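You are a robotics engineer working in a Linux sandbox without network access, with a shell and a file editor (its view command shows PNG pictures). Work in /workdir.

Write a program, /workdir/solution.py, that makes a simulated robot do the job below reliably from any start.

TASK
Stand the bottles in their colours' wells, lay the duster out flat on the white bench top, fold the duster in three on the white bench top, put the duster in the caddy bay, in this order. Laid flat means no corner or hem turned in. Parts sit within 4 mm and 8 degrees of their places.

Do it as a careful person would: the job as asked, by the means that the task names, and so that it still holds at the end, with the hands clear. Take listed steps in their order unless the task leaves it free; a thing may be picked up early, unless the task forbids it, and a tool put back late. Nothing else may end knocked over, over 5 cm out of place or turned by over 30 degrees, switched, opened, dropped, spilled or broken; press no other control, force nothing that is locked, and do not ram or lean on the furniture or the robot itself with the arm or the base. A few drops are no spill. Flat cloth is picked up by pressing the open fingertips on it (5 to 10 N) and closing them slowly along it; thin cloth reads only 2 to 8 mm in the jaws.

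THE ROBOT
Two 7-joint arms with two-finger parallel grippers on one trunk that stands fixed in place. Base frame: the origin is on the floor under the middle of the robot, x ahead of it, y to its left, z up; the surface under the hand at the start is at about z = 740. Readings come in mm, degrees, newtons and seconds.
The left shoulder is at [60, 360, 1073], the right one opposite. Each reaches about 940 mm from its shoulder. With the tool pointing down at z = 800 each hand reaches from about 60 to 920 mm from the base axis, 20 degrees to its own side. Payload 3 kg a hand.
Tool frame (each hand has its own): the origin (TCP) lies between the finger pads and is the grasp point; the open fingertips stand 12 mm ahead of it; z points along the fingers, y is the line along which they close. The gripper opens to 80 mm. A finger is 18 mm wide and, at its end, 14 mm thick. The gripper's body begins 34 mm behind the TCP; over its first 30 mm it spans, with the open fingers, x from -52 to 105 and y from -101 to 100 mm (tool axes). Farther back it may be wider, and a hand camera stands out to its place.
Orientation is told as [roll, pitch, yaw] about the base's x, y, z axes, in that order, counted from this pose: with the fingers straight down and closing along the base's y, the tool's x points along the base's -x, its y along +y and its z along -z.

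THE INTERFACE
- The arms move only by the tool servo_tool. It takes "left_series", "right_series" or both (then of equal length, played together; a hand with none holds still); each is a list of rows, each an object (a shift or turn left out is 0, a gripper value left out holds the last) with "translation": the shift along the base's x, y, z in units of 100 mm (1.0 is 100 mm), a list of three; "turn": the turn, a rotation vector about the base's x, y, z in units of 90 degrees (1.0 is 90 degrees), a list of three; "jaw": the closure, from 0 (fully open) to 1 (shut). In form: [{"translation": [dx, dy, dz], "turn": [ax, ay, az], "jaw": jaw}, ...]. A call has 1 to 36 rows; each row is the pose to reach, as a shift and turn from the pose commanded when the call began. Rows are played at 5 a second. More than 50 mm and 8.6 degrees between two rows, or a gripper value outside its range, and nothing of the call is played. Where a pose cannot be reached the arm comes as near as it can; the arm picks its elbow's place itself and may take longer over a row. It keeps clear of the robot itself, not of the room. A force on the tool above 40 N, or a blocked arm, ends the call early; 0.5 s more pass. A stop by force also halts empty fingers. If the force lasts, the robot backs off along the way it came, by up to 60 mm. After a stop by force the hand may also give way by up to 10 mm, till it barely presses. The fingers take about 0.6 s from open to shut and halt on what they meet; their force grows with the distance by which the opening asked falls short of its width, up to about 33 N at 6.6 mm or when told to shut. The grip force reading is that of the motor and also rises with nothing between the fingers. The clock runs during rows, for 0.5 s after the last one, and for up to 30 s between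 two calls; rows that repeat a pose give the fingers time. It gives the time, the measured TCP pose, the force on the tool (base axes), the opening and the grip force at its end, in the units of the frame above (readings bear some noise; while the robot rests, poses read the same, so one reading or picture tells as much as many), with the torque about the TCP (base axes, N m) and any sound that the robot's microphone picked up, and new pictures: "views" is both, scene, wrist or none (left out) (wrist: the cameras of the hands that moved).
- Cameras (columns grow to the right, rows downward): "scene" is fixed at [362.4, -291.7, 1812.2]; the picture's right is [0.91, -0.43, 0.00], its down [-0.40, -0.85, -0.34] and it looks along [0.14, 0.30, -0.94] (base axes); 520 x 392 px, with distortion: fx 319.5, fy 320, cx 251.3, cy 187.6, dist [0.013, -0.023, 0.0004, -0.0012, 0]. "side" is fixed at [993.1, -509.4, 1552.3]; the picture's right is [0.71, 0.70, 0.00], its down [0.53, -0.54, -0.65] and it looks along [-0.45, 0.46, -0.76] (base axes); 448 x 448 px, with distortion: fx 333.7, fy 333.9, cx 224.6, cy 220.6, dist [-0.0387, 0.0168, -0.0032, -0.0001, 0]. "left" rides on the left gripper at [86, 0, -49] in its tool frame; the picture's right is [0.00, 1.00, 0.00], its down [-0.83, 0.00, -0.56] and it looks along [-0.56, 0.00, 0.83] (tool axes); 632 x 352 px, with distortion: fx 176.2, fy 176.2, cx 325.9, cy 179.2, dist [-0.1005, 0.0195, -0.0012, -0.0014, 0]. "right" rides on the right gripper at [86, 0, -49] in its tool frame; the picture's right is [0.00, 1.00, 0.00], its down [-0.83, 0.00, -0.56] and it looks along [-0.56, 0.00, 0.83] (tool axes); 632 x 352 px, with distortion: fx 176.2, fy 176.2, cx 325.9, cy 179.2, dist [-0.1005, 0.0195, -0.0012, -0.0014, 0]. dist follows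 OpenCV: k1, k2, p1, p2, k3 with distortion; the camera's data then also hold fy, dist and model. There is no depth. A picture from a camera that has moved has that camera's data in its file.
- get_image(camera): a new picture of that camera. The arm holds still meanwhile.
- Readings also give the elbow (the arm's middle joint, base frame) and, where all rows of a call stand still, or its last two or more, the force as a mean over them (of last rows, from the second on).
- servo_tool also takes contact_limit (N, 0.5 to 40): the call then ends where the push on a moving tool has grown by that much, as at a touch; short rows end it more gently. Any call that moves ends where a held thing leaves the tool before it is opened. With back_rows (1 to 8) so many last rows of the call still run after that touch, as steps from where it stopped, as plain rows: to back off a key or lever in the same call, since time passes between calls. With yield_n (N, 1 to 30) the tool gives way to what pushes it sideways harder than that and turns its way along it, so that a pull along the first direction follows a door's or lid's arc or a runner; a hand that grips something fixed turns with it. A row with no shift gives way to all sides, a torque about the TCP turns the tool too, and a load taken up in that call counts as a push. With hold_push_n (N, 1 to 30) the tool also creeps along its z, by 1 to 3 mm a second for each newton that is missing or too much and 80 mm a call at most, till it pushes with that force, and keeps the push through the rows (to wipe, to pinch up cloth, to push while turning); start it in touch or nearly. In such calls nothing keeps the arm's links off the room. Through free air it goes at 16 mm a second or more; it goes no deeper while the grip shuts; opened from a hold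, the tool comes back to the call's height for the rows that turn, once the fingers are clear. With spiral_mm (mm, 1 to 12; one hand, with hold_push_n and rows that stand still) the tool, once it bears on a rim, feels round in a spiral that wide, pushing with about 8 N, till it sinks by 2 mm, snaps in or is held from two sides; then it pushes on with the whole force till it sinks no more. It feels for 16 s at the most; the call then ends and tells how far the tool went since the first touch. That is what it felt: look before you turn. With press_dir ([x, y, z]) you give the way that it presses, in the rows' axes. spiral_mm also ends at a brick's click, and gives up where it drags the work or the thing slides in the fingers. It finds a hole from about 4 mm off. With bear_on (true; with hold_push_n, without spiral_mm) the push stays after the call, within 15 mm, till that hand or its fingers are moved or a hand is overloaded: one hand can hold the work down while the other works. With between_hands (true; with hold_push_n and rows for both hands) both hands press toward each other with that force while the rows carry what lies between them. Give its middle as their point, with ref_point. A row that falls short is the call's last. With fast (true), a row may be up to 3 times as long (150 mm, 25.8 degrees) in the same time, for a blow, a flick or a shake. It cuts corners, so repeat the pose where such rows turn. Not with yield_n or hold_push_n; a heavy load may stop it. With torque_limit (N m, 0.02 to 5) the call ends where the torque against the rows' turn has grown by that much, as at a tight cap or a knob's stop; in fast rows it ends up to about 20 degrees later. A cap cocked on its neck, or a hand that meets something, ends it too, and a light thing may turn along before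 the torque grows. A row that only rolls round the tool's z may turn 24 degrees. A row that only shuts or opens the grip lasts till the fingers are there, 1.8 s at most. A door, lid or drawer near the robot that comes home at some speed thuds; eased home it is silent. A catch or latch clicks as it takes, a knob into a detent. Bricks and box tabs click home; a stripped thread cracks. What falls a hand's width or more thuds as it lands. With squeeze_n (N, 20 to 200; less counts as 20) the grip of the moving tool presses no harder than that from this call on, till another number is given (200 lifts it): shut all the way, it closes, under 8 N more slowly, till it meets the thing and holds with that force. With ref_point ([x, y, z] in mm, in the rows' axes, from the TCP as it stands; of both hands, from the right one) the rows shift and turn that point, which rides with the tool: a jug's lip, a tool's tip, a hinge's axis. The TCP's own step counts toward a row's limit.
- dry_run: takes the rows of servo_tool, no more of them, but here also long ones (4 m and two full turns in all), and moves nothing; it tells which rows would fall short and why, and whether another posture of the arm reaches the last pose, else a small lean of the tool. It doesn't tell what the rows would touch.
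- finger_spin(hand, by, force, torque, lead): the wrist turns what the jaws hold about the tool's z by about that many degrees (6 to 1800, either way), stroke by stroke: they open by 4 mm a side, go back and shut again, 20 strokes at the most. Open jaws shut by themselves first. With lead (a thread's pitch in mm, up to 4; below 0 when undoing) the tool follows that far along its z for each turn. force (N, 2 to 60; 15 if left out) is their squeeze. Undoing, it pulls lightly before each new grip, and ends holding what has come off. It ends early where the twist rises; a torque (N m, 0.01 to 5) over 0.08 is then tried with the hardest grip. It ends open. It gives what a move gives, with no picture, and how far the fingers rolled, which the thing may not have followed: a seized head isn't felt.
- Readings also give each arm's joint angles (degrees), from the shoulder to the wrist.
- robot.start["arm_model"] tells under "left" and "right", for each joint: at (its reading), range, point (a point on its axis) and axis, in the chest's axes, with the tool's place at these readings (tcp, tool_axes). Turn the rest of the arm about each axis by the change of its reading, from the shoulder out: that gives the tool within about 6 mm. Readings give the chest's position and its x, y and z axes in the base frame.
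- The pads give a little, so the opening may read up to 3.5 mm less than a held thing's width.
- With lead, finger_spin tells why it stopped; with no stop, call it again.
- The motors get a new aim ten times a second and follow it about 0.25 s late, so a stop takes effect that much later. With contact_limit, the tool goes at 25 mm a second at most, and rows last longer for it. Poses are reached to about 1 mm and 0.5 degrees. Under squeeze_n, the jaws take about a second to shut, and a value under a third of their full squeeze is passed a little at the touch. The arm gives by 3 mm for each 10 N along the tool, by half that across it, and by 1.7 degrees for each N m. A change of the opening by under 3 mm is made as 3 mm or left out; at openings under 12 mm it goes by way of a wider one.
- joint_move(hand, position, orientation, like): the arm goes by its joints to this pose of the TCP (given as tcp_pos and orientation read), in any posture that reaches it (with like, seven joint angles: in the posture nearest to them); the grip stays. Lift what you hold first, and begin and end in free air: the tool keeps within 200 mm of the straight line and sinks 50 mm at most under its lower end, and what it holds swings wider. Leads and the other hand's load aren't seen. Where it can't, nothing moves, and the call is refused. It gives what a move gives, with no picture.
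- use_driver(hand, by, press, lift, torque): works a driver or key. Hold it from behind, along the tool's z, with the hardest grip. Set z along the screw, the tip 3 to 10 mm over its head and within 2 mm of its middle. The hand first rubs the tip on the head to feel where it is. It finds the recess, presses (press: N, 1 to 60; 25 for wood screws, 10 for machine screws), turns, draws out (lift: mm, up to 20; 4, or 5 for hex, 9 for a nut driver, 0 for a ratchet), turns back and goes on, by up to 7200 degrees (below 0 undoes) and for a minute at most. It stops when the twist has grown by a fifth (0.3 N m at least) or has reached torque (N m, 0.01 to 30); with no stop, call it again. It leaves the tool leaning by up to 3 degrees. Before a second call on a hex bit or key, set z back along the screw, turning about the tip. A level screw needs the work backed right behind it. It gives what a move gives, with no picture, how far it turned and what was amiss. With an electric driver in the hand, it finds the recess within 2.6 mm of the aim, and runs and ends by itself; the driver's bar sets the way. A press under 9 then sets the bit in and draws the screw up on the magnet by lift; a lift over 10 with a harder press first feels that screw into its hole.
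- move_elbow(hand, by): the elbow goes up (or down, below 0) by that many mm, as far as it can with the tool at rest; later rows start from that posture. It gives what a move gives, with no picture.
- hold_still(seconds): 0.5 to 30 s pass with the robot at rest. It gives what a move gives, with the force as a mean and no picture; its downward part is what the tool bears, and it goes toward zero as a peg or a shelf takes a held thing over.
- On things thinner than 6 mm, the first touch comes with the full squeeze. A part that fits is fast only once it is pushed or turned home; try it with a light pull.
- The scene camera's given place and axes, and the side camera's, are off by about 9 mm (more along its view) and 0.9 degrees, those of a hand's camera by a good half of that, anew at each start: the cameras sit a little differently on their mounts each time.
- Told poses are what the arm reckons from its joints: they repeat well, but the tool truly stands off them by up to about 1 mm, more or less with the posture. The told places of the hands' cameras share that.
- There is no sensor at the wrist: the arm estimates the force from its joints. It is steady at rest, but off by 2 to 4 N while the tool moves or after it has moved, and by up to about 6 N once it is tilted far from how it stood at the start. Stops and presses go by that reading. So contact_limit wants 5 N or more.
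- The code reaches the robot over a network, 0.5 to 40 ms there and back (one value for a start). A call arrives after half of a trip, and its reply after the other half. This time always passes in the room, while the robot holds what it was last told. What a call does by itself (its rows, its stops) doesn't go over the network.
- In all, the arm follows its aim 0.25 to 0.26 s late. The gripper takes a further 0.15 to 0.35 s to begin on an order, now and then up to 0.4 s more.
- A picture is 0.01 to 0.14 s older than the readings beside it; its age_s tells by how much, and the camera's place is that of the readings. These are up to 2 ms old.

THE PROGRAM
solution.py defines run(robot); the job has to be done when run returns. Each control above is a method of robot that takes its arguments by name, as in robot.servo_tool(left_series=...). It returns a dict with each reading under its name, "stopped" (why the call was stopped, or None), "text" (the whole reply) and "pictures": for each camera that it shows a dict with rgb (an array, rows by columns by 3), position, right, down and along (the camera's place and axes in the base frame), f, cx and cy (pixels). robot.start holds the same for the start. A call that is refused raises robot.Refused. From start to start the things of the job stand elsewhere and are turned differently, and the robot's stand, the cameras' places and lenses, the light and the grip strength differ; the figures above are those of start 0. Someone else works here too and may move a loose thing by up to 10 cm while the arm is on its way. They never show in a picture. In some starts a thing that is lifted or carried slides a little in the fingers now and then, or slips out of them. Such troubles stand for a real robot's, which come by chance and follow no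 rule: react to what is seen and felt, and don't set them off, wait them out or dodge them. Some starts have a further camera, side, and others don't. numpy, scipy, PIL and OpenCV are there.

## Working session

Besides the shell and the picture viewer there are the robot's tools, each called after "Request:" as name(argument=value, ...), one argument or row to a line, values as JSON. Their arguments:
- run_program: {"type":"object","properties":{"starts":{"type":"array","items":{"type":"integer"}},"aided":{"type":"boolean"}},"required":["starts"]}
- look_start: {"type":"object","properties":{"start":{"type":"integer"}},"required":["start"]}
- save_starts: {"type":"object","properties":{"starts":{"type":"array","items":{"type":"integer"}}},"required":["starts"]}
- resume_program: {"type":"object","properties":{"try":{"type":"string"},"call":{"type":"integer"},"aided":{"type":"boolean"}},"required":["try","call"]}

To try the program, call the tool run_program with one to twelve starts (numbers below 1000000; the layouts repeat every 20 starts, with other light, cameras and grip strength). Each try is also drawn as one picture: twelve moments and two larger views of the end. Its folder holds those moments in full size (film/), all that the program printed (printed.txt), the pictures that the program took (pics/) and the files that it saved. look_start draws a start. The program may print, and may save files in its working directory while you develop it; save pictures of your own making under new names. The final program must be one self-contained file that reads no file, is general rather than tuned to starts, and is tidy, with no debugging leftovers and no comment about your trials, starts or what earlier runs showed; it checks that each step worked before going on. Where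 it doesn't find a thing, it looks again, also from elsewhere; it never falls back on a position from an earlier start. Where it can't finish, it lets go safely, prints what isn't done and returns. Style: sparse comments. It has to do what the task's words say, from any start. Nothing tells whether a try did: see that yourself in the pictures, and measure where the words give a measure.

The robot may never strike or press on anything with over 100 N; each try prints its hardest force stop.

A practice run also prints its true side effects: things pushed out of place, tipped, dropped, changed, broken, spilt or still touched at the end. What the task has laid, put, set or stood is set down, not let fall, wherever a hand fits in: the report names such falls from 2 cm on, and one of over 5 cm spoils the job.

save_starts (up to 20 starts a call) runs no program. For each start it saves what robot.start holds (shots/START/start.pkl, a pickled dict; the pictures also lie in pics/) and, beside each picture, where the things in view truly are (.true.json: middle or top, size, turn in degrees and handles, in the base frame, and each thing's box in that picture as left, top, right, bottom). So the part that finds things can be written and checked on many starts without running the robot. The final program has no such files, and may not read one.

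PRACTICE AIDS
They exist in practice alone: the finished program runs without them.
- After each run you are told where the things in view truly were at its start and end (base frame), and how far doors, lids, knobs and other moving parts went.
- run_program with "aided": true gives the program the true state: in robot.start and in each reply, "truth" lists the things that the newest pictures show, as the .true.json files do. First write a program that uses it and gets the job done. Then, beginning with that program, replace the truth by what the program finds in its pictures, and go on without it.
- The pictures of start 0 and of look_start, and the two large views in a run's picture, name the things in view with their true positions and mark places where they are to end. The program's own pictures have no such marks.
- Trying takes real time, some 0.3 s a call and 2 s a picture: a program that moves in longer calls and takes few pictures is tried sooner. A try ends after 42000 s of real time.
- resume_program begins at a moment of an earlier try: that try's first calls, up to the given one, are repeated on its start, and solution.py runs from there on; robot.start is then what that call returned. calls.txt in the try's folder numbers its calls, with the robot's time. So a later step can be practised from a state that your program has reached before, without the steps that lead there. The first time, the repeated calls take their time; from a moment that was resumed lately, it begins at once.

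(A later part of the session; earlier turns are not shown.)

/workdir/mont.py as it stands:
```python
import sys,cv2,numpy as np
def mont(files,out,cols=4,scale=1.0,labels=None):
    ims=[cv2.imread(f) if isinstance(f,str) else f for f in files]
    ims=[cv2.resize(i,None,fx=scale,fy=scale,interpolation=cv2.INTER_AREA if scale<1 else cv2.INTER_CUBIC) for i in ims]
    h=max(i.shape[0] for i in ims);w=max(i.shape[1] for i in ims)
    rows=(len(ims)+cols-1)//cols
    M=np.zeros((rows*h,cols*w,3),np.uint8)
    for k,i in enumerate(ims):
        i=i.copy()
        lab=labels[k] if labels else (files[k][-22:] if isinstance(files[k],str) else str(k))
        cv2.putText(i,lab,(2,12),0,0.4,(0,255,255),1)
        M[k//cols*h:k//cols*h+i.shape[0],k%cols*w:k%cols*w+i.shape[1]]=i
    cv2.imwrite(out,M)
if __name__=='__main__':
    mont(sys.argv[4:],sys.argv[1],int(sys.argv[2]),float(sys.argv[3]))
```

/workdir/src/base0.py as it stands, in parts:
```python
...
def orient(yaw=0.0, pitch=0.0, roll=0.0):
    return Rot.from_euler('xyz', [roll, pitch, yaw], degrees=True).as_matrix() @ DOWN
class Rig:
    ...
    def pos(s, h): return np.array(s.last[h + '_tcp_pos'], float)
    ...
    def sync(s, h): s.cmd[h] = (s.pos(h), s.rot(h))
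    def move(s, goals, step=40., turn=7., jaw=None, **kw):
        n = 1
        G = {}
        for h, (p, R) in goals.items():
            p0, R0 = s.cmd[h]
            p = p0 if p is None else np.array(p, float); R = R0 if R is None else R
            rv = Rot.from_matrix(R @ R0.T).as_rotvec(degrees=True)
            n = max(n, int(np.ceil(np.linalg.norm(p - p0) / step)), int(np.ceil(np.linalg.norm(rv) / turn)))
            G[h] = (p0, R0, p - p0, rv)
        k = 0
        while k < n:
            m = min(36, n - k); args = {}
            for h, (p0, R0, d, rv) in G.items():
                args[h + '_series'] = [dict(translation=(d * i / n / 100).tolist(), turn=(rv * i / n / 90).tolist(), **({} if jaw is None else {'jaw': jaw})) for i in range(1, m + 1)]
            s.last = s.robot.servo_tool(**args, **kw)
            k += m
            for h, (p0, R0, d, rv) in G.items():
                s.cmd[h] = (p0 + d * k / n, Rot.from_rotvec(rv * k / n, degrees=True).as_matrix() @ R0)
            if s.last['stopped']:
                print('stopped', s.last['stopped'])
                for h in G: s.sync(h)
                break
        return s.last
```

View /workdir/v/a.png

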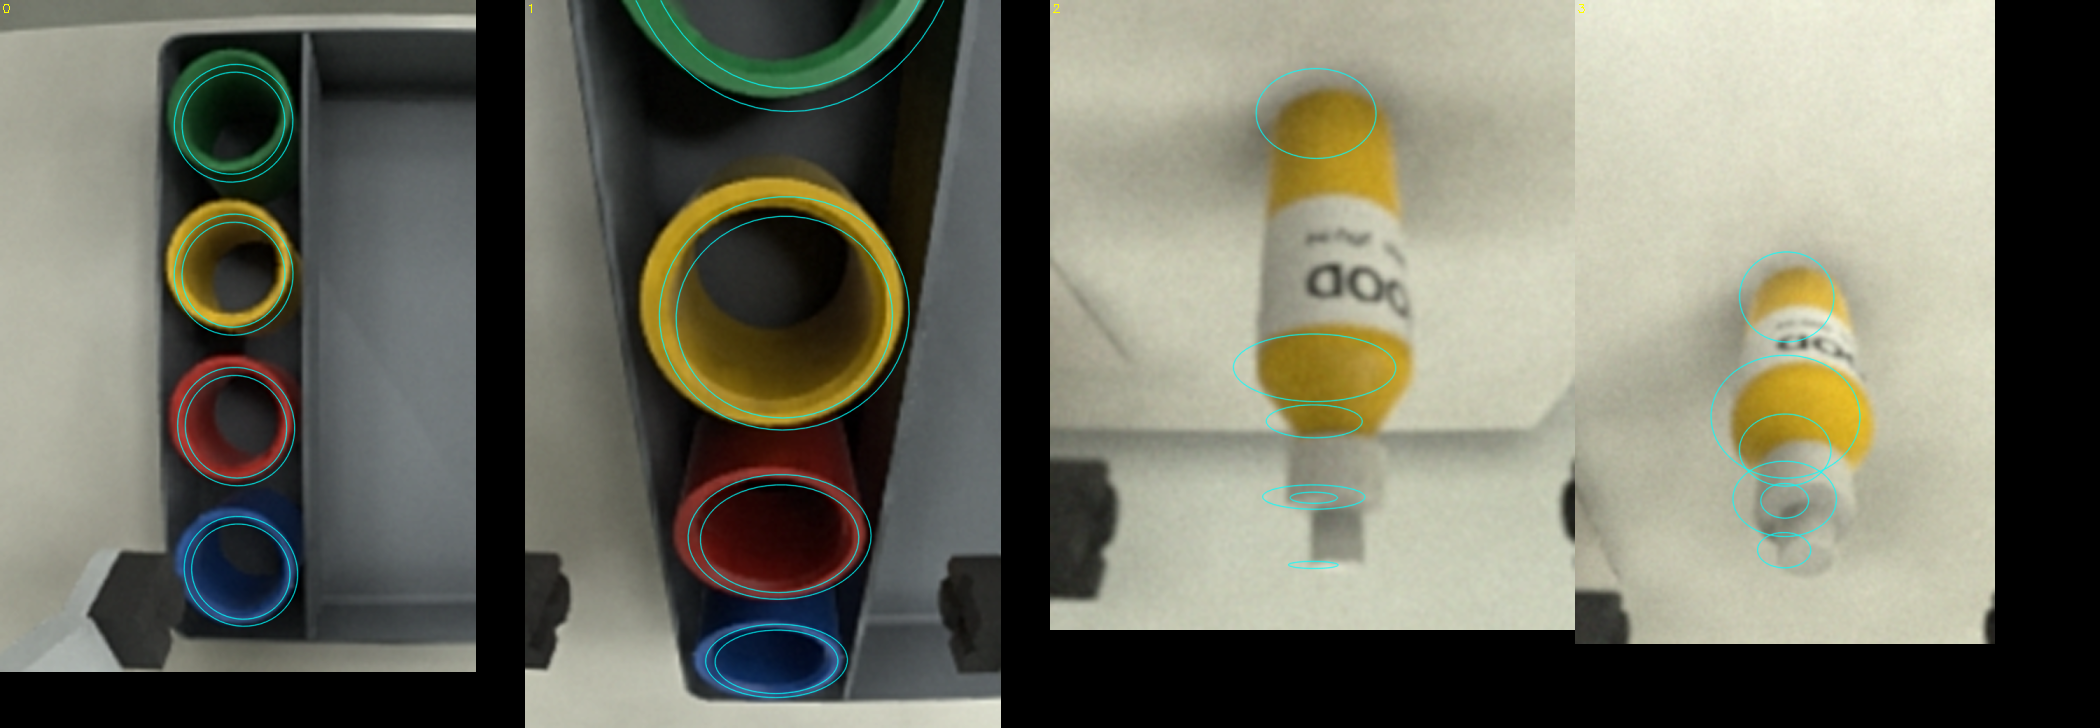

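```bash
cd /workdir; cat >> src/base0.py <<'E'
    def jaw(s, hands, v, n=1, **kw):
        s.last = s.robot.servo_tool(**{h + '_series': [dict(jaw=v)] * n for h in hands}, **kw)
        return s.last
    def go(s, h, p=None, R=None, **kw): return s.move({h: (p, R)}, **kw)
    def info(s, h):
        r = s.last; return f"{h} t={r['time']} p={s.pos(h)} F={np.array(r[h+'_contact_force'])} w={r[h+'_gripper_width']} gf={r[h+'_finger_force']} stop={r['stopped']}"
def truth(r, name):
    for t in r['truth']:
        if t['name'].startswith(name): return t
E
cat src/base0.py > solution.py; cat >> solution.py <<'E'
def run(robot):
    g = Rig(robot)
    c = np.array([t for t in robot.start['truth'] if t['name']=='caddy'][0]['centre'])
    wy = c[1]-74
    for p,R in [([c[0]+40,wy,930],orient(0,20)),([c[0],wy,850],orient(0,0)),([c[0],wy,900],orient(80,0)),([c[0],wy+40,980],orient(80,20)),([c[0],wy,900],orient(-80,0)),([c[0],wy-40,980],orient(-80,20)),([c[0]-100,wy+100,1000],orient(0,0))]:
        g.go('right',p,R,views='wrist')
    B = {n: np.array(truth(robot.start, n)['centre'][:2]) for n in ('glass','air','bath','wood')}
    off = dict(glass=114, bath=38, wood=-38, air=-114)
    ZG = 740+132
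    relay = np.array([c[0]+80, c[1]+290])
    def pick(h, xy, R):
        g.go(h, [*xy, 930], R, jaw=0.0, views='wrist')
        g.go(h, [*xy, ZG], step=25, views='wrist')
        g.jaw([h], 1, 2); print(g.info(h))
        g.go(h, [*xy, ZG+70], step=25, views='wrist'); print(g.info(h))
    for n in ('glass','air','bath','wood'):
        xy = B[n]
        if np.hypot(*(xy-[60,-360])) > 780:
            pick('left', xy, orient(0))
            g.go('left', [*relay, ZG+70]); g.go('left', [*relay, ZG+8])
            g.go('left', [*relay, ZG-4], step=3, contact_limit=6); print(g.info('left'))
            g.jaw(['left'], 0, 2); g.go('left', [*relay, 950]); g.go('left', [550, 330, 1000])
            xy = relay
        else:
            g.go('left', [450, 560, 1040])
        pick('right', xy, orient(0))
        if n=='glass': g.go('right',[450,50,ZG+70])
        w = np.array([c[0]+off[n], wy])
        g.go('right', [w[0], w[1]+90, ZG+70], orient(0)); g.go('right', [*w, ZG+62], views='wrist')
        print(truth(g.last, n))
        g.go('right', [*w, ZG-2], step=5, contact_limit=8); print(g.info('right'))
        g.jaw(['right'], 0.3, 2); g.go('right', [*w, 960], views='wrist'); print(truth(g.last, n))
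    g.go('right', [500,-200,1000], jaw=0)
    g.go('left', [500,300,1000], views='both')
E
```

```text
(no output)
```

Request:
run_program(
  starts=[0],
  aided=true,
)

```text
start 0: the program ran to its end; ended at 139 s after 77 calls; force stops 1, the hardest at 40 N; side effects: none; picture: runs/003_start0/film.png
truly, at the start (base frame, mm): glass cleaner bottle middle [425.0, 234.0, 818.0], turned 104.0 degrees; bath cleaner bottle middle [735.0, 175.0, 818.0], turned -12.0 degrees; wood polish bottle middle [765.0, 369.0, 818.0], turned 138.0 degrees; air freshener bottle middle [607.0, 210.0, 818.0], turned 55.0 degrees; duster middle [498.0, 61.0, 756.0], its own corners [[530.0, 73.0, 742.0], [598.0, -12.0, 742.0], [473.0, -46.0, 751.0], [394.0, 107.0, 746.0]], 44% lying open; white bench top top [745.0, -100.0, 740.0], turned -90.0 degrees; caddy bay top [575.0, -363.0, 744.0], turned -90.0 degrees; caddy middle [575.0, -400.0, 767.0], turned -90.0 degrees; caddy leaflet middle [902.0, 17.0, 873.0], turned -85.0 degrees
truly, at the end (base frame, mm): glass cleaner bottle middle [689.0, -474.0, 822.0], turned 101.0 degrees; bath cleaner bottle middle [612.0, -475.0, 822.0], turned -9.0 degrees; wood polish bottle middle [629.0, -198.0, 764.0], turned 164.0 degrees; air freshener bottle middle [460.0, -475.0, 822.0], turned 56.0 degrees; duster middle [498.0, 61.0, 756.0], its own corners [[530.0, 73.0, 742.0], [598.0, -12.0, 742.0], [473.0, -46.0, 751.0], [394.0, 107.0, 746.0]], 44% lying open; white bench top top [745.0, -100.0, 740.0], turned -90.0 degrees; caddy bay top [575.0, -363.0, 744.0], turned -90.0 degrees; caddy middle [575.0, -400.0, 767.0], turned -90.0 degrees
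pose is now the measured one
{'name': 'air freshener bottle', 'centre': [460.0, -475.0, 822.0], 'size': [47.0, 47.0, 156.0], 'yaw': 56.0, 'tilt': 0, 'foot_top_z': [744.0, 900.0]}
left t=76.1 p=[735.1 175.  872.4] F=[0.4 0.4 3.5] w=26.6 gf=33.0 stop=None
left t=77.2 p=[735.2 175.2 942. ] F=[-0.2  0.2 -2.3] w=26.6 gf=33.6 stop=None
stopped stopped in row 4 (left hand): the force on the tool changed by as much as was asked; the commanded pose now lies on the row's line, as far along as the tool got
left t=82.2 p=[ 655.5 -109.9  872.5] F=[ 0.1  1.4 -1.2] w=26.6 gf=33.2 stop=stopped in row 4 (left hand): the force on the tool changed by as much as was asked; the commanded pose now lies on the row's line, as far along as the tool got
right t=93.3 p=[ 655.2 -109.7  873.4] F=[0.7 0.9 2.3] w=26.7 gf=32.8 stop=None
right t=94.4 p=[ 654.6 -110.2  941.8] F=[ 0.3  1.2 -4.8] w=26.7 gf=33.0 stop=None
{'name': 'bath cleaner bottle', 'centre': [613.0, -474.0, 873.0], 'size': [47.0, 47.0, 156.0], 'yaw': -9.0, 'tilt': 0, 'foot_top_z': [795.0, 952.0]}
stopped stopped in row 13 (right hand): the force on the tool changed by as much as was asked; the commanded pose now lies on the row's line, as far along as the tool got
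right t=100.5 p=[ 613.  -474.1  882.6] F=[0.3 1.5 0.4] w=26.3 gf=33.3 stop=stopped in row 13 (right hand): the force on the tool changed by as much as was asked; the commanded pose now lies on the row's line, as far along as the tool got
{'name': 'bath cleaner bottle', 'centre': [612.0, -475.0, 822.0], 'size': [47.0, 47.0, 156.0], 'yaw': -9.0, 'tilt': 0, 'foot_top_z': [744.0, 900.0]}
left t=107.2 p=[764.7 368.7 872.8] F=[-0.6 -0.4  1.3] w=26.6 gf=33.3 stop=None
left t=108.5 p=[764.1 368.8 942.3] F=[-0.8  0.9 -1.6] w=26.6 gf=32.8 stop=None
stopped stopped in row 13 (left hand): the held thing left the tool; the commanded pose is now the measured one
left t=114.0 p=[ 654.7 -110.1  868.2] F=[-0.6  0.1  0.5] w=0.0 gf=23.4 stop=None
right t=125.0 p=[ 654.3 -109.5  871.4] F=[ 0.3  1.3 -0.8] w=0.0 gf=25.4 stop=None
right t=126.1 p=[ 654.1 -109.8  941. ] F=[ 0.9  1.5 -0.8] w=0.0 gf=25.4 stop=None
{'name': 'wood polish bottle', 'centre': [629.0, -198.0, 764.0], 'size': [47.0, 47.0, 156.0], 'yaw': 164.0, 'tilt': 90, 'foot_top_z': [732.0, 795.0]}
right t=133.9 p=[ 536.6 -474.3  869.8] F=[1.3 2.5 0.7] w=0.0 gf=26.0 stop=None
{'name': 'wood polish bottle', 'centre': [629.0, -198.0, 764.0], 'size': [47.0, 47.0, 156.0], 'yaw': 164.0, 'tilt': 90, 'foot_top_z': [732.0, 795.0]}
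```

```bash
cd /workdir; head -16 runs/003_start0/printed.txt | cut -c1-260; ls runs/003_start0/pics/*.png | xargs -n1 basename | tr '\n' ' '; cat runs/003_start0/calls.txt | tr '\n' ';' | cut -c1-2500
```

```text
right t=25.5 p=[425.4 233.7 874.2] F=[-0.3  1.7  2.8] w=26.6 gf=33.1 stop=None
right t=26.6 p=[425.4 233.1 942. ] F=[ 1.   3.8 -5.5] w=26.6 gf=33.1 stop=None
{'name': 'glass cleaner bottle', 'centre': [688.0, -474.0, 878.0], 'size': [47.0, 47.0, 156.0], 'yaw': 102.0, 'tilt': 0, 'foot_top_z': [800.0, 956.0]}
stopped stopped in row 13 (right hand): the force on the tool changed by as much as was asked; the commanded pose now lies on the row's line, as far along as the tool got
right t=35.6 p=[ 689.8 -473.9  878.2] F=[ 1.2  2.3 -0.9] w=26.6 gf=32.8 stop=stopped in row 13 (right hand): the force on the tool changed by as much as was asked; the commanded pose now lies on the row's line, as far along as the tool got
{'name': 'glass cleaner bottle', 'centre': [689.0, -474.0, 822.0], 'size': [47.0, 47.0, 156.0], 'yaw': 101.0, 'tilt': 0, 'foot_top_z': [744.0, 900.0]}
left t=44.9 p=[606.8 209.3 873. ] F=[0.4 0.2 0.4] w=26.7 gf=33.4 stop=None
left t=46.0 p=[606.5 210.1 941.9] F=[-0.8 -0.6 -2.8] w=26.7 gf=33.0 stop=None
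stopped stopped in row 4 (left hand): the force on the tool changed by as much as was asked; the commanded pose now lies on the row's line, as far along as the tool got
left t=50.9 p=[ 654.8 -110.5  872.7] F=[ 0.   0.6 -2. ] w=26.7 gf=33.1 stop=stopped in row 4 (left hand): the force on the tool changed by as much as was asked; the commanded pose now lies on the row's line, as far along as the tool got
right t=61.5 p=[ 654.7 -110.3  872.2] F=[-0.4  2.2  0. ] w=27.8 gf=32.9 stop=None
right t=62.6 p=[ 653.7 -110.4  941.8] F=[ 0.2  3.5 -3.2] w=26.7 gf=33.1 stop=None
{'name': 'air freshener bottle', 'centre': [461.0, -475.0, 878.0], 'size': [47.0, 47.0, 156.0], 'yaw': 56.0, 'tilt': 0, 'foot_top_z': [800.0, 956.0]}
stopped stopped in row 13 (right hand): the force on the tool passed its limit at 40 N (the readings are from after the stop); the commanded pose is now the measured one
right t=69.2 p=[ 460.5 -474.5  878.2] F=[ 1.1  2.6 -4.6] w=26.7 gf=32.4 stop=stopped in row 13 (right hand): the force on the tool passed its limit at 40 N (the readings are from after the stop); the commanded pose is now the measured one
{'name': 'air freshener bottle', 'centre': [460.0, -475.0, 822.0], 'size': [47.0, 47.0, 156.0], 'yaw': 56.0, 'tilt': 0, 'foot_top_z': [744.0, 900.0]}
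000_left.png 000_right.png 000_scene.png 000_side.png 001_right.png 002_right.png 003_right.png 005_right.png 006_right.png 008_right.png 009_right.png 012_right.png 013_right.png 016_right.png 020_right.png 024_right.png 025_left.png 026_left.png 029_left.png 038_right.png 040_right.png 042_right.png 045_right.png 049_right.png 050_left.png 051_left.png 054_left.png 063_right.png 064_right.png 067_right.png 069_right.png 073_right.png 074_left.png 075_left.png 078_left.png 086_right.png 088_right.png 090_right.png 093_right.png 096_right.png 099_left.png 099_scene.png 1 2.1 s servo_tool;2 3.3 s servo_tool;3 6.2 s servo_tool;4 7.4 s servo_tool;5 12.5 s servo_tool;6 13.8 s servo_tool;7 16.7 s servo_tool;8 19.0 s servo_tool;9 22.7 s servo_tool;10 23.8 s servo_tool;11 25.5 s servo_tool;12 26.6 s servo_tool;13 28.1 s servo_tool;14 31.2 s servo_tool;15 32.3 s servo_tool;16 35.6 s servo_tool;17 36.9 s servo_tool;18 38.0 s servo_tool;19 41.3 s servo_tool;20 43.1 s servo_tool;21 44.9 s servo_tool;22 46.0 s servo_tool;23 48.3 s servo_tool;24 49.3 s servo_tool;25 50.9 s servo_tool;26 52.4 s servo_tool;27 53.3 s servo_tool;28 56.2 s servo_tool;29 58.7 s servo_tool;30 59.8 s servo_tool;31 61.5 s servo_tool;32 62.6 s servo_tool;33 65.1 s servo_tool;34 66.2 s servo_tool;35 69.2 s servo_tool;36 70.5 s servo_tool;37 71.6 s servo_tool;38 73.5 s servo_tool;39 74.6 s servo_tool;40 76.1 s servo_tool;41 77.2 s servo_tool;42 79.8 s servo_tool;43 80.7 s servo_tool;44 82.2 s servo_tool;45 84.2 s servo_tool;46 85.0 s servo_tool;47 88.0 s servo_tool;48 90.7 s servo_tool;49 91.8 s servo_tool;50 93.3 s servo_tool;51 94.4 s servo_tool;52 96.3 s servo_tool;53 97.4 s servo_tool;54 100.5 s servo_tool;55 101.8 s servo_tool;56 102.7 s servo_tool;57 104.4 s servo_tool;58 105.5 s servo_tool;59 107.2 s servo_tool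;60 108.5 s servo_tool;61 111.8 s servo_tool;62 112.7 s servo_tool;63 114.0 s servo_tool;64 115.5 s servo_tool;65 116.6 s servo_tool;66 119.5 s servo_tool;67 122.0 s servo_tool;68 123.1 s servo_tool;69 125.0 s servo_tool;70 126.1 s servo_tool;71 128.9 s servo_tool;72 130.0 s servo_tool;73 133.9 s servo_tool;74 135.4 s servo_tool;75 136.5 s servo_tool;76 138.6 s servo_tool;77 139.5 s servo_tool;
```

View /workdir/runs/003_start0/film.png

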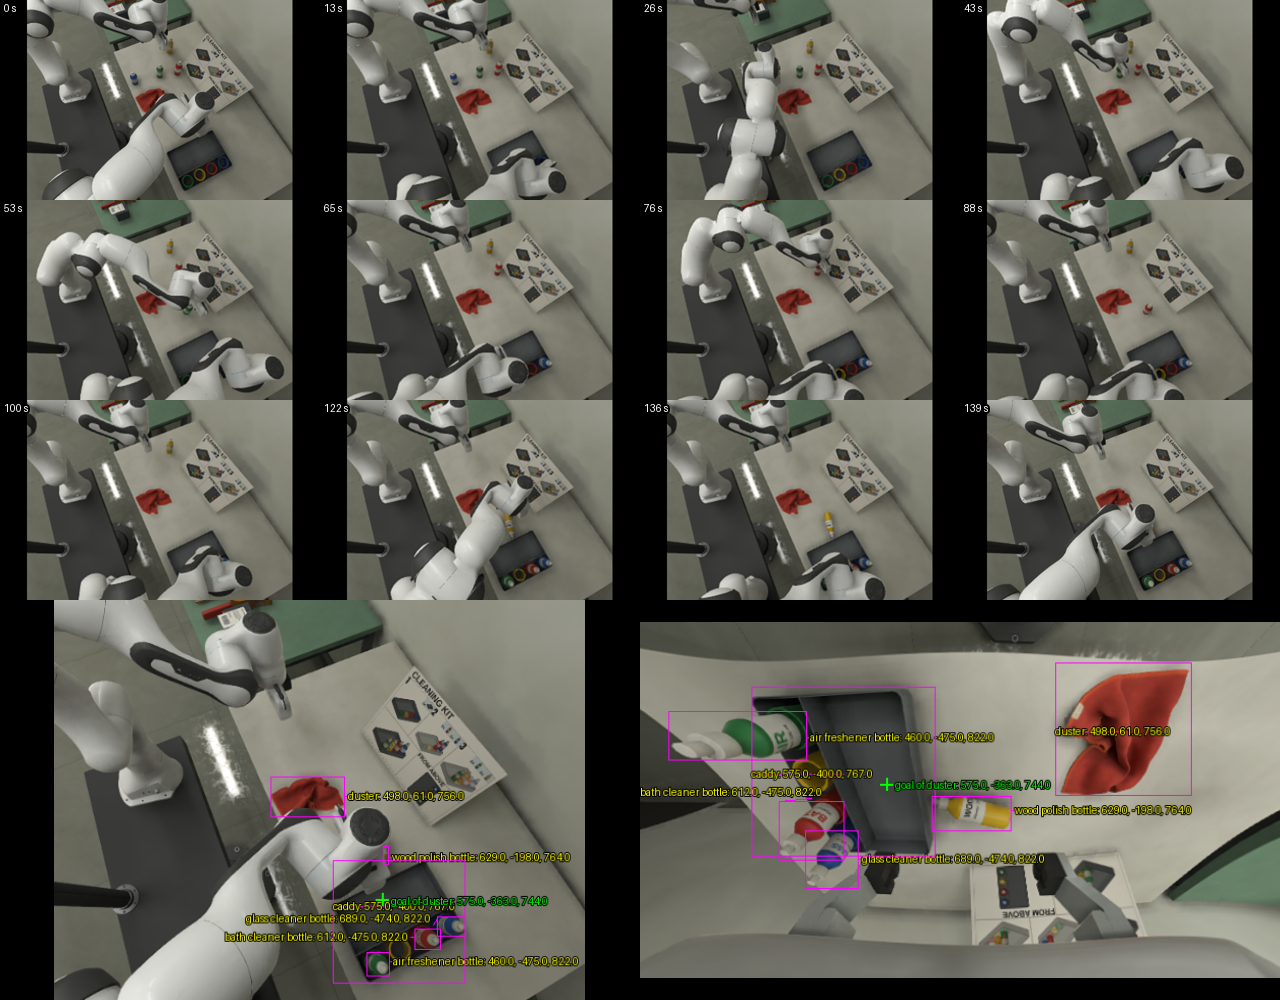

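```bash
cd /workdir; sed -i "s/print('stopped', s.last\['stopped'\])/print('stopped', s.last['stopped'][:90])/; s/stop={r\['stopped'\]}//" src/base0.py; cat >> src/base0.py <<'E'
def dus(g, tag=''):
    t = truth(g.last, 'duster')
    if t: print(tag, 'duster', np.array(t['own_corners']).astype(int).tolist(), t['lies_open'], t['top_z'], {k:v for k,v in t.items() if k not in ('own_corners','lies_open','top_z','corners','centre','name')})
    return np.array(t['own_corners']) if t else None
E
cat src/base0.py > solution.py; cat >> solution.py <<'E'
def run(robot):
    g = Rig(robot); t0=time.time()
    C = dus(g)
    h='left'
    g.go('right',[560,-200,900],orient(80,0))
    p = C[3][:2]+[18,-10]
    g.go(h,[*p,790],orient(60),jaw=0.6,views='wrist')
    g.go(h,[*p,760],step=10)
    g.last=robot.servo_tool(left_series=[{}]*6,hold_push_n=7,views='wrist'); print(g.info(h), g.last['text'][-300:]); dus(g)
    g.last=robot.servo_tool(left_series=[{'jaw':0.6+0.4*i/8} for i in range(1,9)]+[{}]*2,hold_push_n=7,views='wrist'); print(g.info(h)); dus(g)
    g.sync(h)
    g.go(h,[*p,800],step=10,views='wrist'); print(g.info(h)); dus(g); robot.get_image(camera='right')
    g.go(h,[480,100,930],step=15,views='both'); print(g.info(h)); dus(g); robot.get_image(camera='right')
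    g.go(h,[520,100,1150],step=15,views='both'); print(g.info(h)); dus(g); 
    g.go('right',[520,-150,1000],orient(80,-45),views='wrist'); dus(g)
    robot.get_image(camera='side')
    print(time.time()-t0)
E
```

```text
(no output)
```

Request:
resume_program(
  try="003_start0",
  call=77,
  aided=true,
)

```text
start 0: the program ran to its end; ended at 161 s after 12 calls; force stops 1, the hardest at 40 N; side effects: hk duster is still touched; picture: runs/004_start0/film.png
truly, at the start (base frame, mm): glass cleaner bottle middle [425.0, 234.0, 818.0], turned 104.0 degrees; bath cleaner bottle middle [735.0, 175.0, 818.0], turned -12.0 degrees; wood polish bottle middle [765.0, 369.0, 818.0], turned 138.0 degrees; air freshener bottle middle [607.0, 210.0, 818.0], turned 55.0 degrees; duster middle [498.0, 61.0, 756.0], its own corners [[530.0, 73.0, 742.0], [598.0, -12.0, 742.0], [473.0, -46.0, 751.0], [394.0, 107.0, 746.0]], 44% lying open; white bench top top [745.0, -100.0, 740.0], turned -90.0 degrees; caddy bay top [575.0, -363.0, 744.0], turned -90.0 degrees; caddy middle [575.0, -400.0, 767.0], turned -90.0 degrees; caddy leaflet middle [902.0, 17.0, 873.0], turned -85.0 degrees
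truly, at the end (base frame, mm): glass cleaner bottle middle [689.0, -474.0, 822.0], turned 101.0 degrees; bath cleaner bottle middle [612.0, -475.0, 822.0], turned -9.0 degrees; wood polish bottle middle [629.0, -198.0, 764.0], turned 164.0 degrees; air freshener bottle middle [460.0, -475.0, 822.0], turned 56.0 degrees; duster middle [530.0, 105.0, 1022.0], its own corners [[592.0, 91.0, 958.0], [529.0, 154.0, 866.0], [536.0, 12.0, 978.0], [517.0, 127.0, 1107.0]], 15% lying open; white bench top top [745.0, -100.0, 740.0], turned -90.0 degrees; caddy bay top [575.0, -363.0, 744.0], turned -90.0 degrees; caddy middle [575.0, -400.0, 767.0], turned -90.0 degrees; caddy leaflet middle [902.0, 17.0, 873.0], turned -85.0 degrees
 duster [[530, 73, 742], [598, -12, 742], [473, -46, 751], [394, 107, 746]] 0.44 790.0 {}
left t=147.6 p=[412.8  97.3 756.7] F=[-0.6  0.4  6.3] w=31.7 gf=0.5  int angles: [3.1, 11.6, 14.5, 132.2, -4.9, 36.7, -58.9]
right_elbow: [200.0, -332.0, 1366.9]
left joints allow a turn about the tool's z of: [350.0, -70.0]
chest position: [-0.2, -0.2, 1073.0]
chest axes: [[1.0, 0.0, 0.0001], [0.0, 1.0, 0.0], [-0.0001, 0.0, 1.0]]
stops so far: 1, the hardest at 40 N
 duster [[530, 73, 742], [598, -12, 742], [474, -46, 751], [394, 106, 741]] 0.45 790.0 {}
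left t=151.9 p=[412.9  97.3 756.8] F=[-0.7 -0.2  7.8] w=3.4 gf=33.3 
 duster [[529, 73, 742], [598, -12, 742], [473, -46, 752], [406, 98, 741]] 0.43 789.0 {}
left t=153.4 p=[411.7  97.5 797.6] F=[-0.6 -0.8 -0.5] w=3.3 gf=32.8 
 duster [[529, 73, 742], [598, -11, 742], [447, -55, 742], [414, 110, 757]] 0.43 807.0 {}
left t=155.9 p=[479.4 100.3 928. ] F=[-0.1 -0.5  0.2] w=3.3 gf=33.0 
 duster [[539, 125, 742], [564, 4, 742], [484, 14, 757], [478, 124, 887]] 0.25 937.0 {}
left t=159.5 p=[ 519.6  100.9 1148.2] F=[ 0.3  0.6 -1.6] w=3.3 gf=32.5 
 duster [[598, 100, 959], [529, 154, 867], [537, 11, 980], [516, 127, 1108]] 0.16 1158.0 {}
 duster [[592, 91, 958], [529, 154, 866], [536, 11, 978], [517, 127, 1107]] 0.15 1157.0 {}
52.37747859954834
```

```bash
cd /workdir; cat > show.py <<'E'
import sys,glob,os
from mont import mont
run=glob.glob(f'runs/{int(sys.argv[1]):03d}_*')[0]
cols=int(sys.argv[2]);sc=float(sys.argv[3])
fs=sorted(f for f in glob.glob(run+'/pics/*.png') if not os.path.basename(f).startswith('000'))
if len(sys.argv)>4: fs=eval('fs['+sys.argv[4]+']')
if len(sys.argv)>5: fs=[f for f in fs if any(k in f for k in sys.argv[5].split(','))]
print(len(fs))
mont(fs,'v/a.png',cols,sc,[os.path.basename(f)[:-4] for f in fs])
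E
python3 show.py 4 3 1
```

```text
14
```

View /workdir/v/a.png

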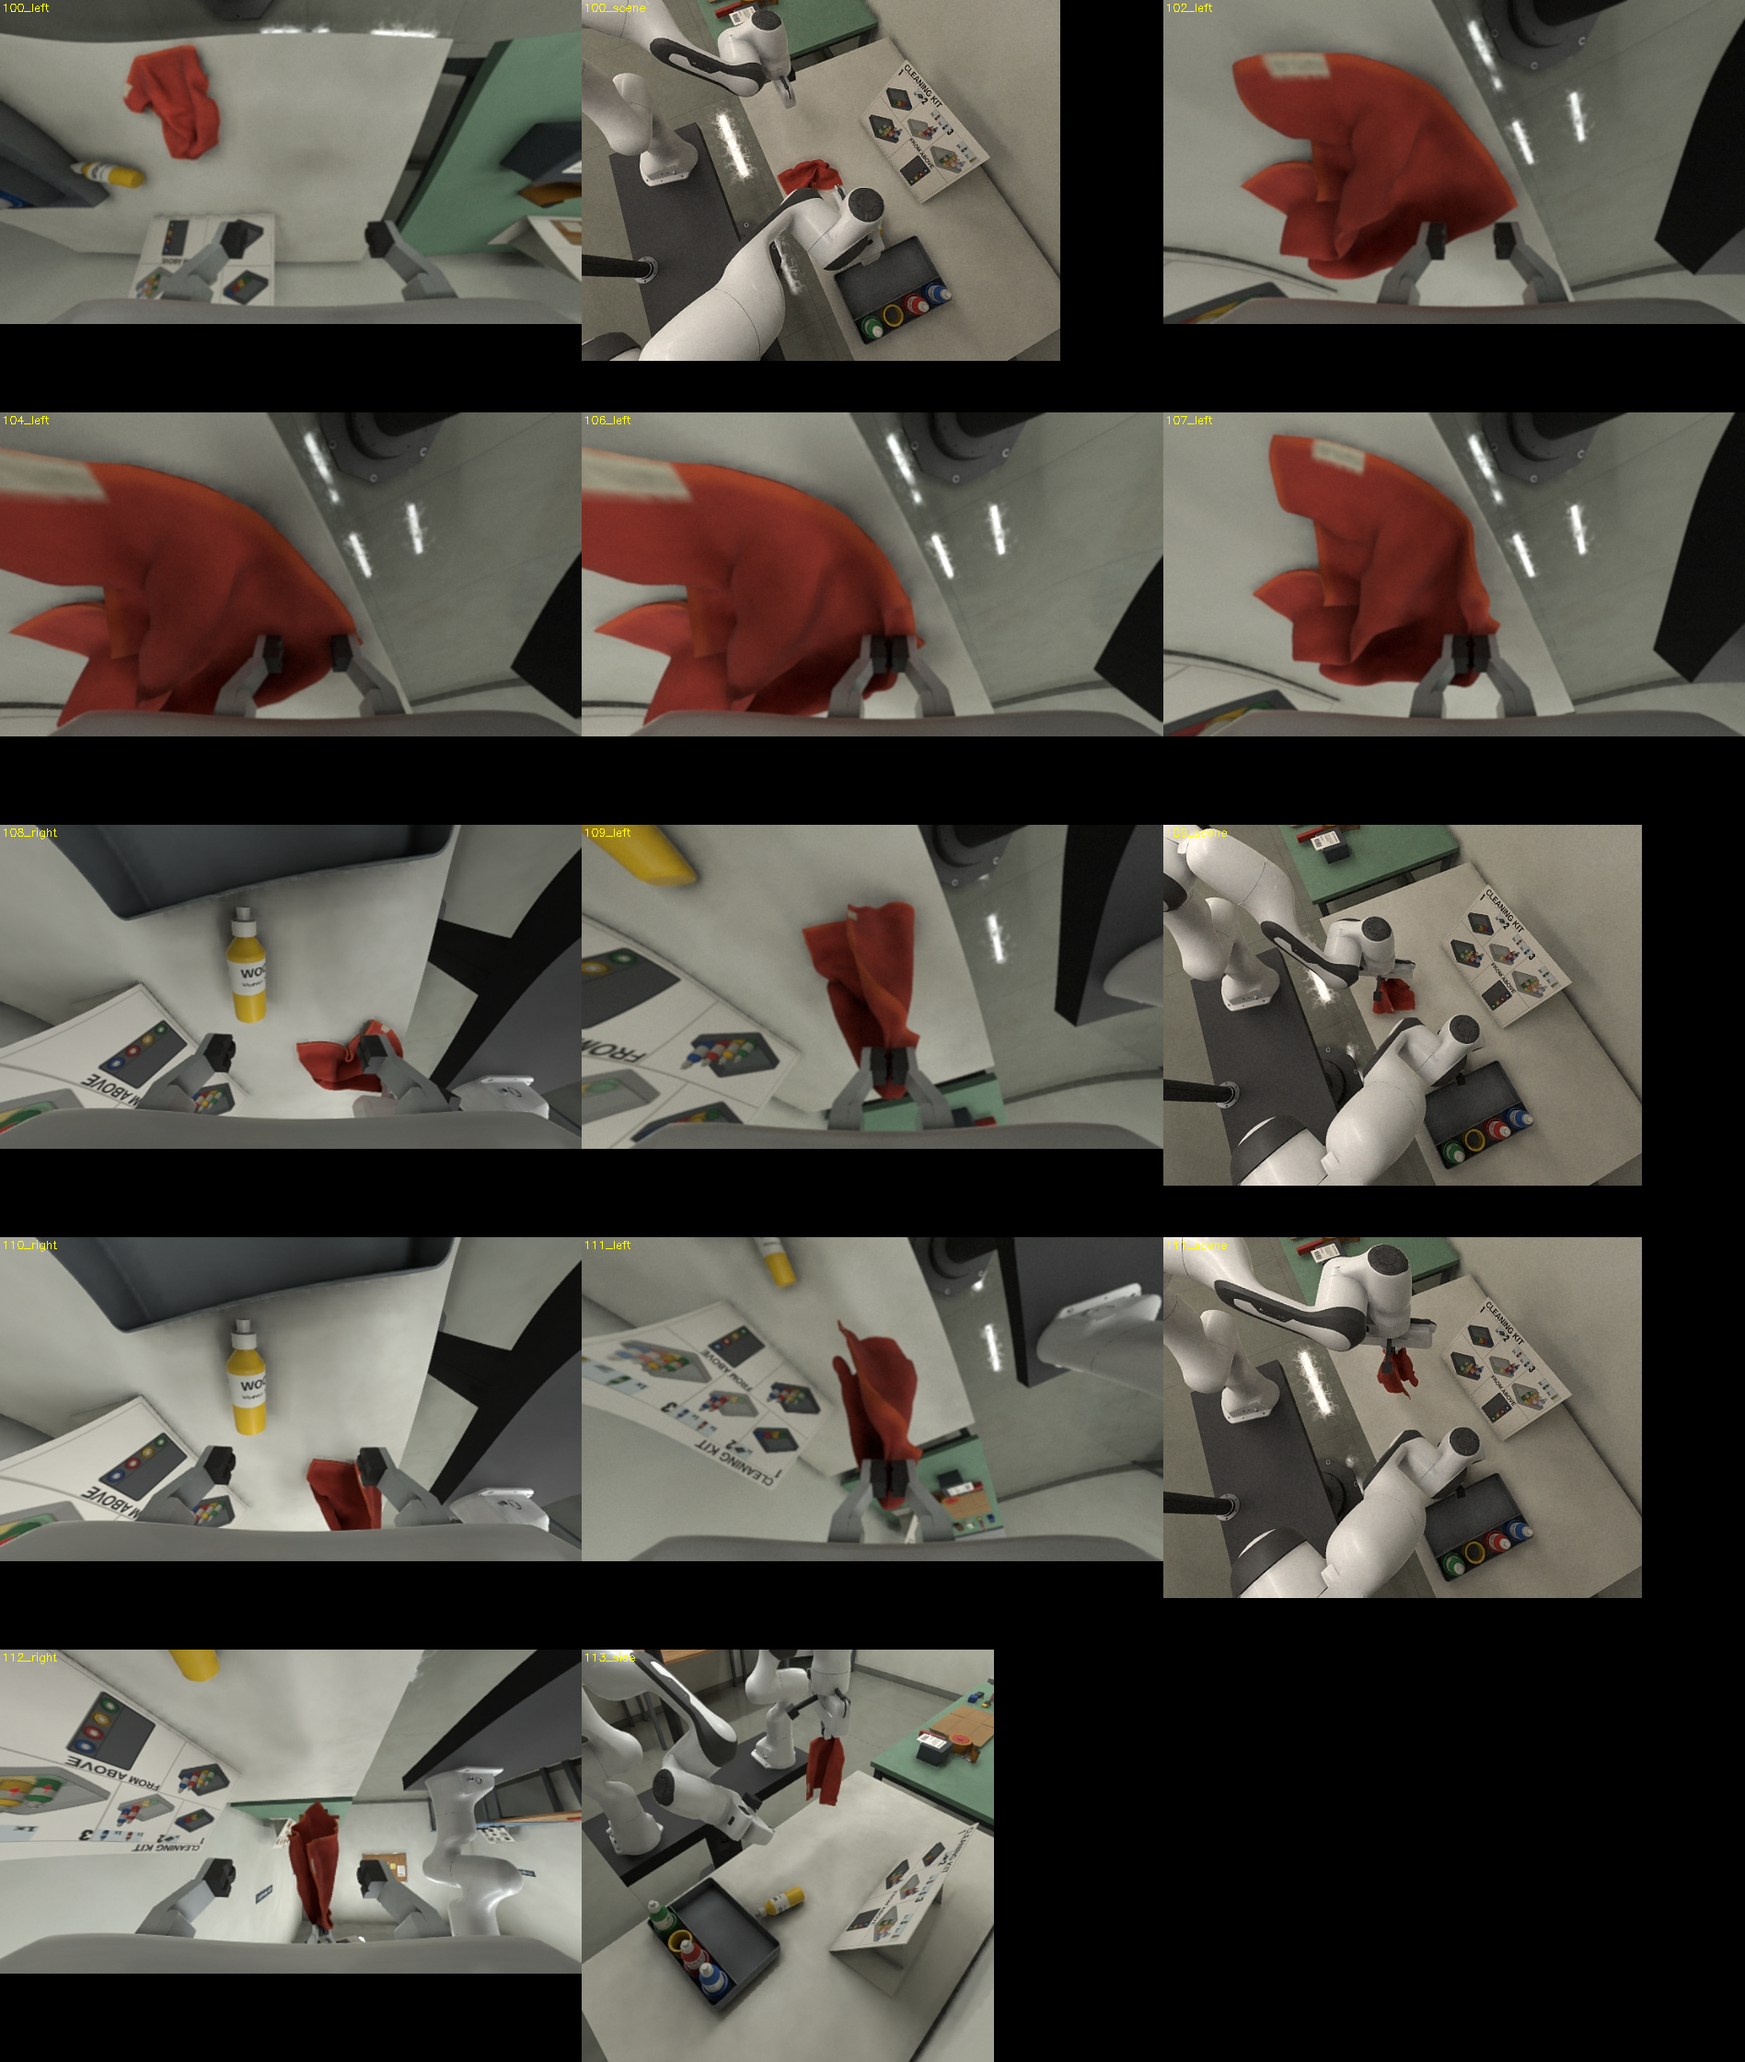

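```bash
cd /workdir; cat >> src/base0.py <<'E'
def pinch(g, goals, w=30, push=7, z0=790, views='none'):
    j = 1-w/80
    g.move({h:([*p[:2],z0],R) for h,(p,R) in goals.items()}, jaw=j, views=views)
    g.move({h:([*p[:2],762],R) for h,(p,R) in goals.items()}, step=10)
    g.last=g.robot.servo_tool(**{h+'_series':[{}]*5 for h in goals},hold_push_n=push)
    for h in goals: print(' press', g.info(h))
    g.last=g.robot.servo_tool(**{h+'_series':[{'jaw':j+(1-j)*i/6} for i in range(1,7)]+[{}]*1 for h in goals},hold_push_n=push,views=views)
    for h in goals: g.sync(h); print(' shut', g.info(h))
def both(g, pl, pr, Rl=None, Rr=None, **kw): return g.move({'left':(pl,Rl),'right':(pr,Rr)}, **kw)
E
cat src/base0.py > solution.py; cat >> solution.py <<'E'
def run(robot):
    g = Rig(robot); t0=time.time()
    C = dus(g)
    both(g,[420,250,900],[480,-100,900],orient(-90),orient(90))
    pinch(g,{'right':(C[2][:2]+[-8,10],orient(30))},views='wrist'); dus(g)
    g.go('right',[465,-40,790],step=10)
    g.go('right',[450,-70,790],orient(60),step=10,views='wrist'); C=dus(g)
    pinch(g,{'left':(C[3][:2]+[10,-8],orient(-60))},views='wrist'); dus(g)
    both(g,[420,120,800],[440,-70,800],step=10); dus(g)
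    both(g,[560,150,1040],[560,-40,1040],orient(-60),orient(60),step=20,views='wrist'); dus(g); robot.get_image(camera='side')
    for d in (200,210,220):
        both(g,[560,55+d/2,1040],[560,55-d/2,1040],step=3); print(g.info('left'),g.info('right')); dus(g)
    robot.get_image(camera='side')
    print(time.time()-t0)
E
```

```text
(no output)
```

Request:
resume_program(
  try="003_start0",
  call=77,
  aided=true,
)

```text
start 0: the program ran to its end; ended at 173 s after 18 calls; force stops 0; side effects: hk duster is still touched; picture: runs/005_start0/film.png
truly, at the start (base frame, mm): glass cleaner bottle middle [425.0, 234.0, 818.0], turned 104.0 degrees; bath cleaner bottle middle [735.0, 175.0, 818.0], turned -12.0 degrees; wood polish bottle middle [765.0, 369.0, 818.0], turned 138.0 degrees; air freshener bottle middle [607.0, 210.0, 818.0], turned 55.0 degrees; duster middle [498.0, 61.0, 756.0], its own corners [[530.0, 73.0, 742.0], [598.0, -12.0, 742.0], [473.0, -46.0, 751.0], [394.0, 107.0, 746.0]], 44% lying open; white bench top top [745.0, -100.0, 740.0], turned -90.0 degrees; caddy bay top [575.0, -363.0, 744.0], turned -90.0 degrees; caddy middle [575.0, -400.0, 767.0], turned -90.0 degrees; caddy leaflet middle [902.0, 17.0, 873.0], turned -85.0 degrees
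truly, at the end (base frame, mm): glass cleaner bottle middle [689.0, -474.0, 822.0], turned 101.0 degrees; bath cleaner bottle middle [612.0, -475.0, 822.0], turned -9.0 degrees; wood polish bottle middle [629.0, -198.0, 764.0], turned 164.0 degrees; air freshener bottle middle [460.0, -475.0, 822.0], turned 56.0 degrees; duster middle [547.0, -38.0, 853.0], its own corners [[516.0, 21.0, 742.0], [586.0, -98.0, 778.0], [562.0, -55.0, 1022.0], [531.0, -132.0, 825.0]], 14% lying open; white bench top top [745.0, -100.0, 740.0], turned -90.0 degrees; caddy bay top [575.0, -363.0, 744.0], turned -90.0 degrees; caddy leaflet middle [902.0, 17.0, 873.0], turned -85.0 degrees
 duster [[530, 73, 742], [598, -12, 742], [473, -46, 751], [394, 107, 746]] 0.44 790.0 {}
 press right t=147.5 p=[464.7 -36.1 755.8] F=[-0.1  1.9  4.9] w=29.5 gf=0.0 
 shut right t=155.0 p=[465.6 -35.3 755.7] F=[-1.5  2.5  7.3] w=4.2 gf=5.0 
 duster [[530, 73, 742], [598, -12, 742], [469, -36, 741], [392, 106, 745]] 0.45 790.0 {}
 duster [[527, 66, 742], [617, -1, 742], [452, -70, 771], [378, 96, 742]] 0.54 788.0 {}
 press left t=162.1 p=[388.4  88.4 756.2] F=[0.2 0.4 1.8] w=29.7 gf=0.0 
 shut left t=165.0 p=[388.7  87.6 755. ] F=[ 1.7 -0.1  6.6] w=0.0 gf=26.1 
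 duster [[527, 66, 742], [617, 0, 742], [452, -70, 771], [374, 99, 742]] 0.51 787.0 {}
 duster [[527, 66, 742], [620, 2, 742], [442, -69, 782], [365, 102, 738]] 0.55 789.0 {}
 duster [[515, 28, 742], [610, -78, 782], [562, -40, 1022], [542, -124, 826]] 0.13 1029.0 {}
left t=171.1 p=[ 559.8  155.6 1037.8] F=[-0.4 -0.6  0.6] w=0.0 gf=25.3  right t=171.1 p=[ 559.3  -45.7 1036.1] F=[-0.2  1.5 -1.9] w=3.9 gf=3.9 
 duster [[516, 26, 742], [601, -80, 779], [562, -45, 1021], [524, -112, 823]] 0.14 1029.0 {}
left t=172.0 p=[ 559.9  161.  1037.5] F=[0.5 0.4 0.8] w=0.0 gf=25.5  right t=172.0 p=[ 559.4  -51.5 1036. ] F=[-0.1  1.5 -2. ] w=3.9 gf=4.2 
 duster [[516, 25, 742], [585, -93, 777], [562, -50, 1021], [527, -125, 824]] 0.13 1028.0 {}
left t=172.9 p=[ 560.   166.4 1037.4] F=[ 0.8 -0.1  0.1] w=0.0 gf=25.7  right t=172.9 p=[ 559.4  -56.  1036.7] F=[ 0.5  2.1 -2.3] w=3.9 gf=3.7 
 duster [[516, 21, 742], [586, -98, 778], [562, -55, 1022], [531, -132, 825]] 0.14 1029.0 {}
80.66439700126648
```

```bash
cd /workdir; python3 show.py 5 4 0.75 2:
```

```text
9
```

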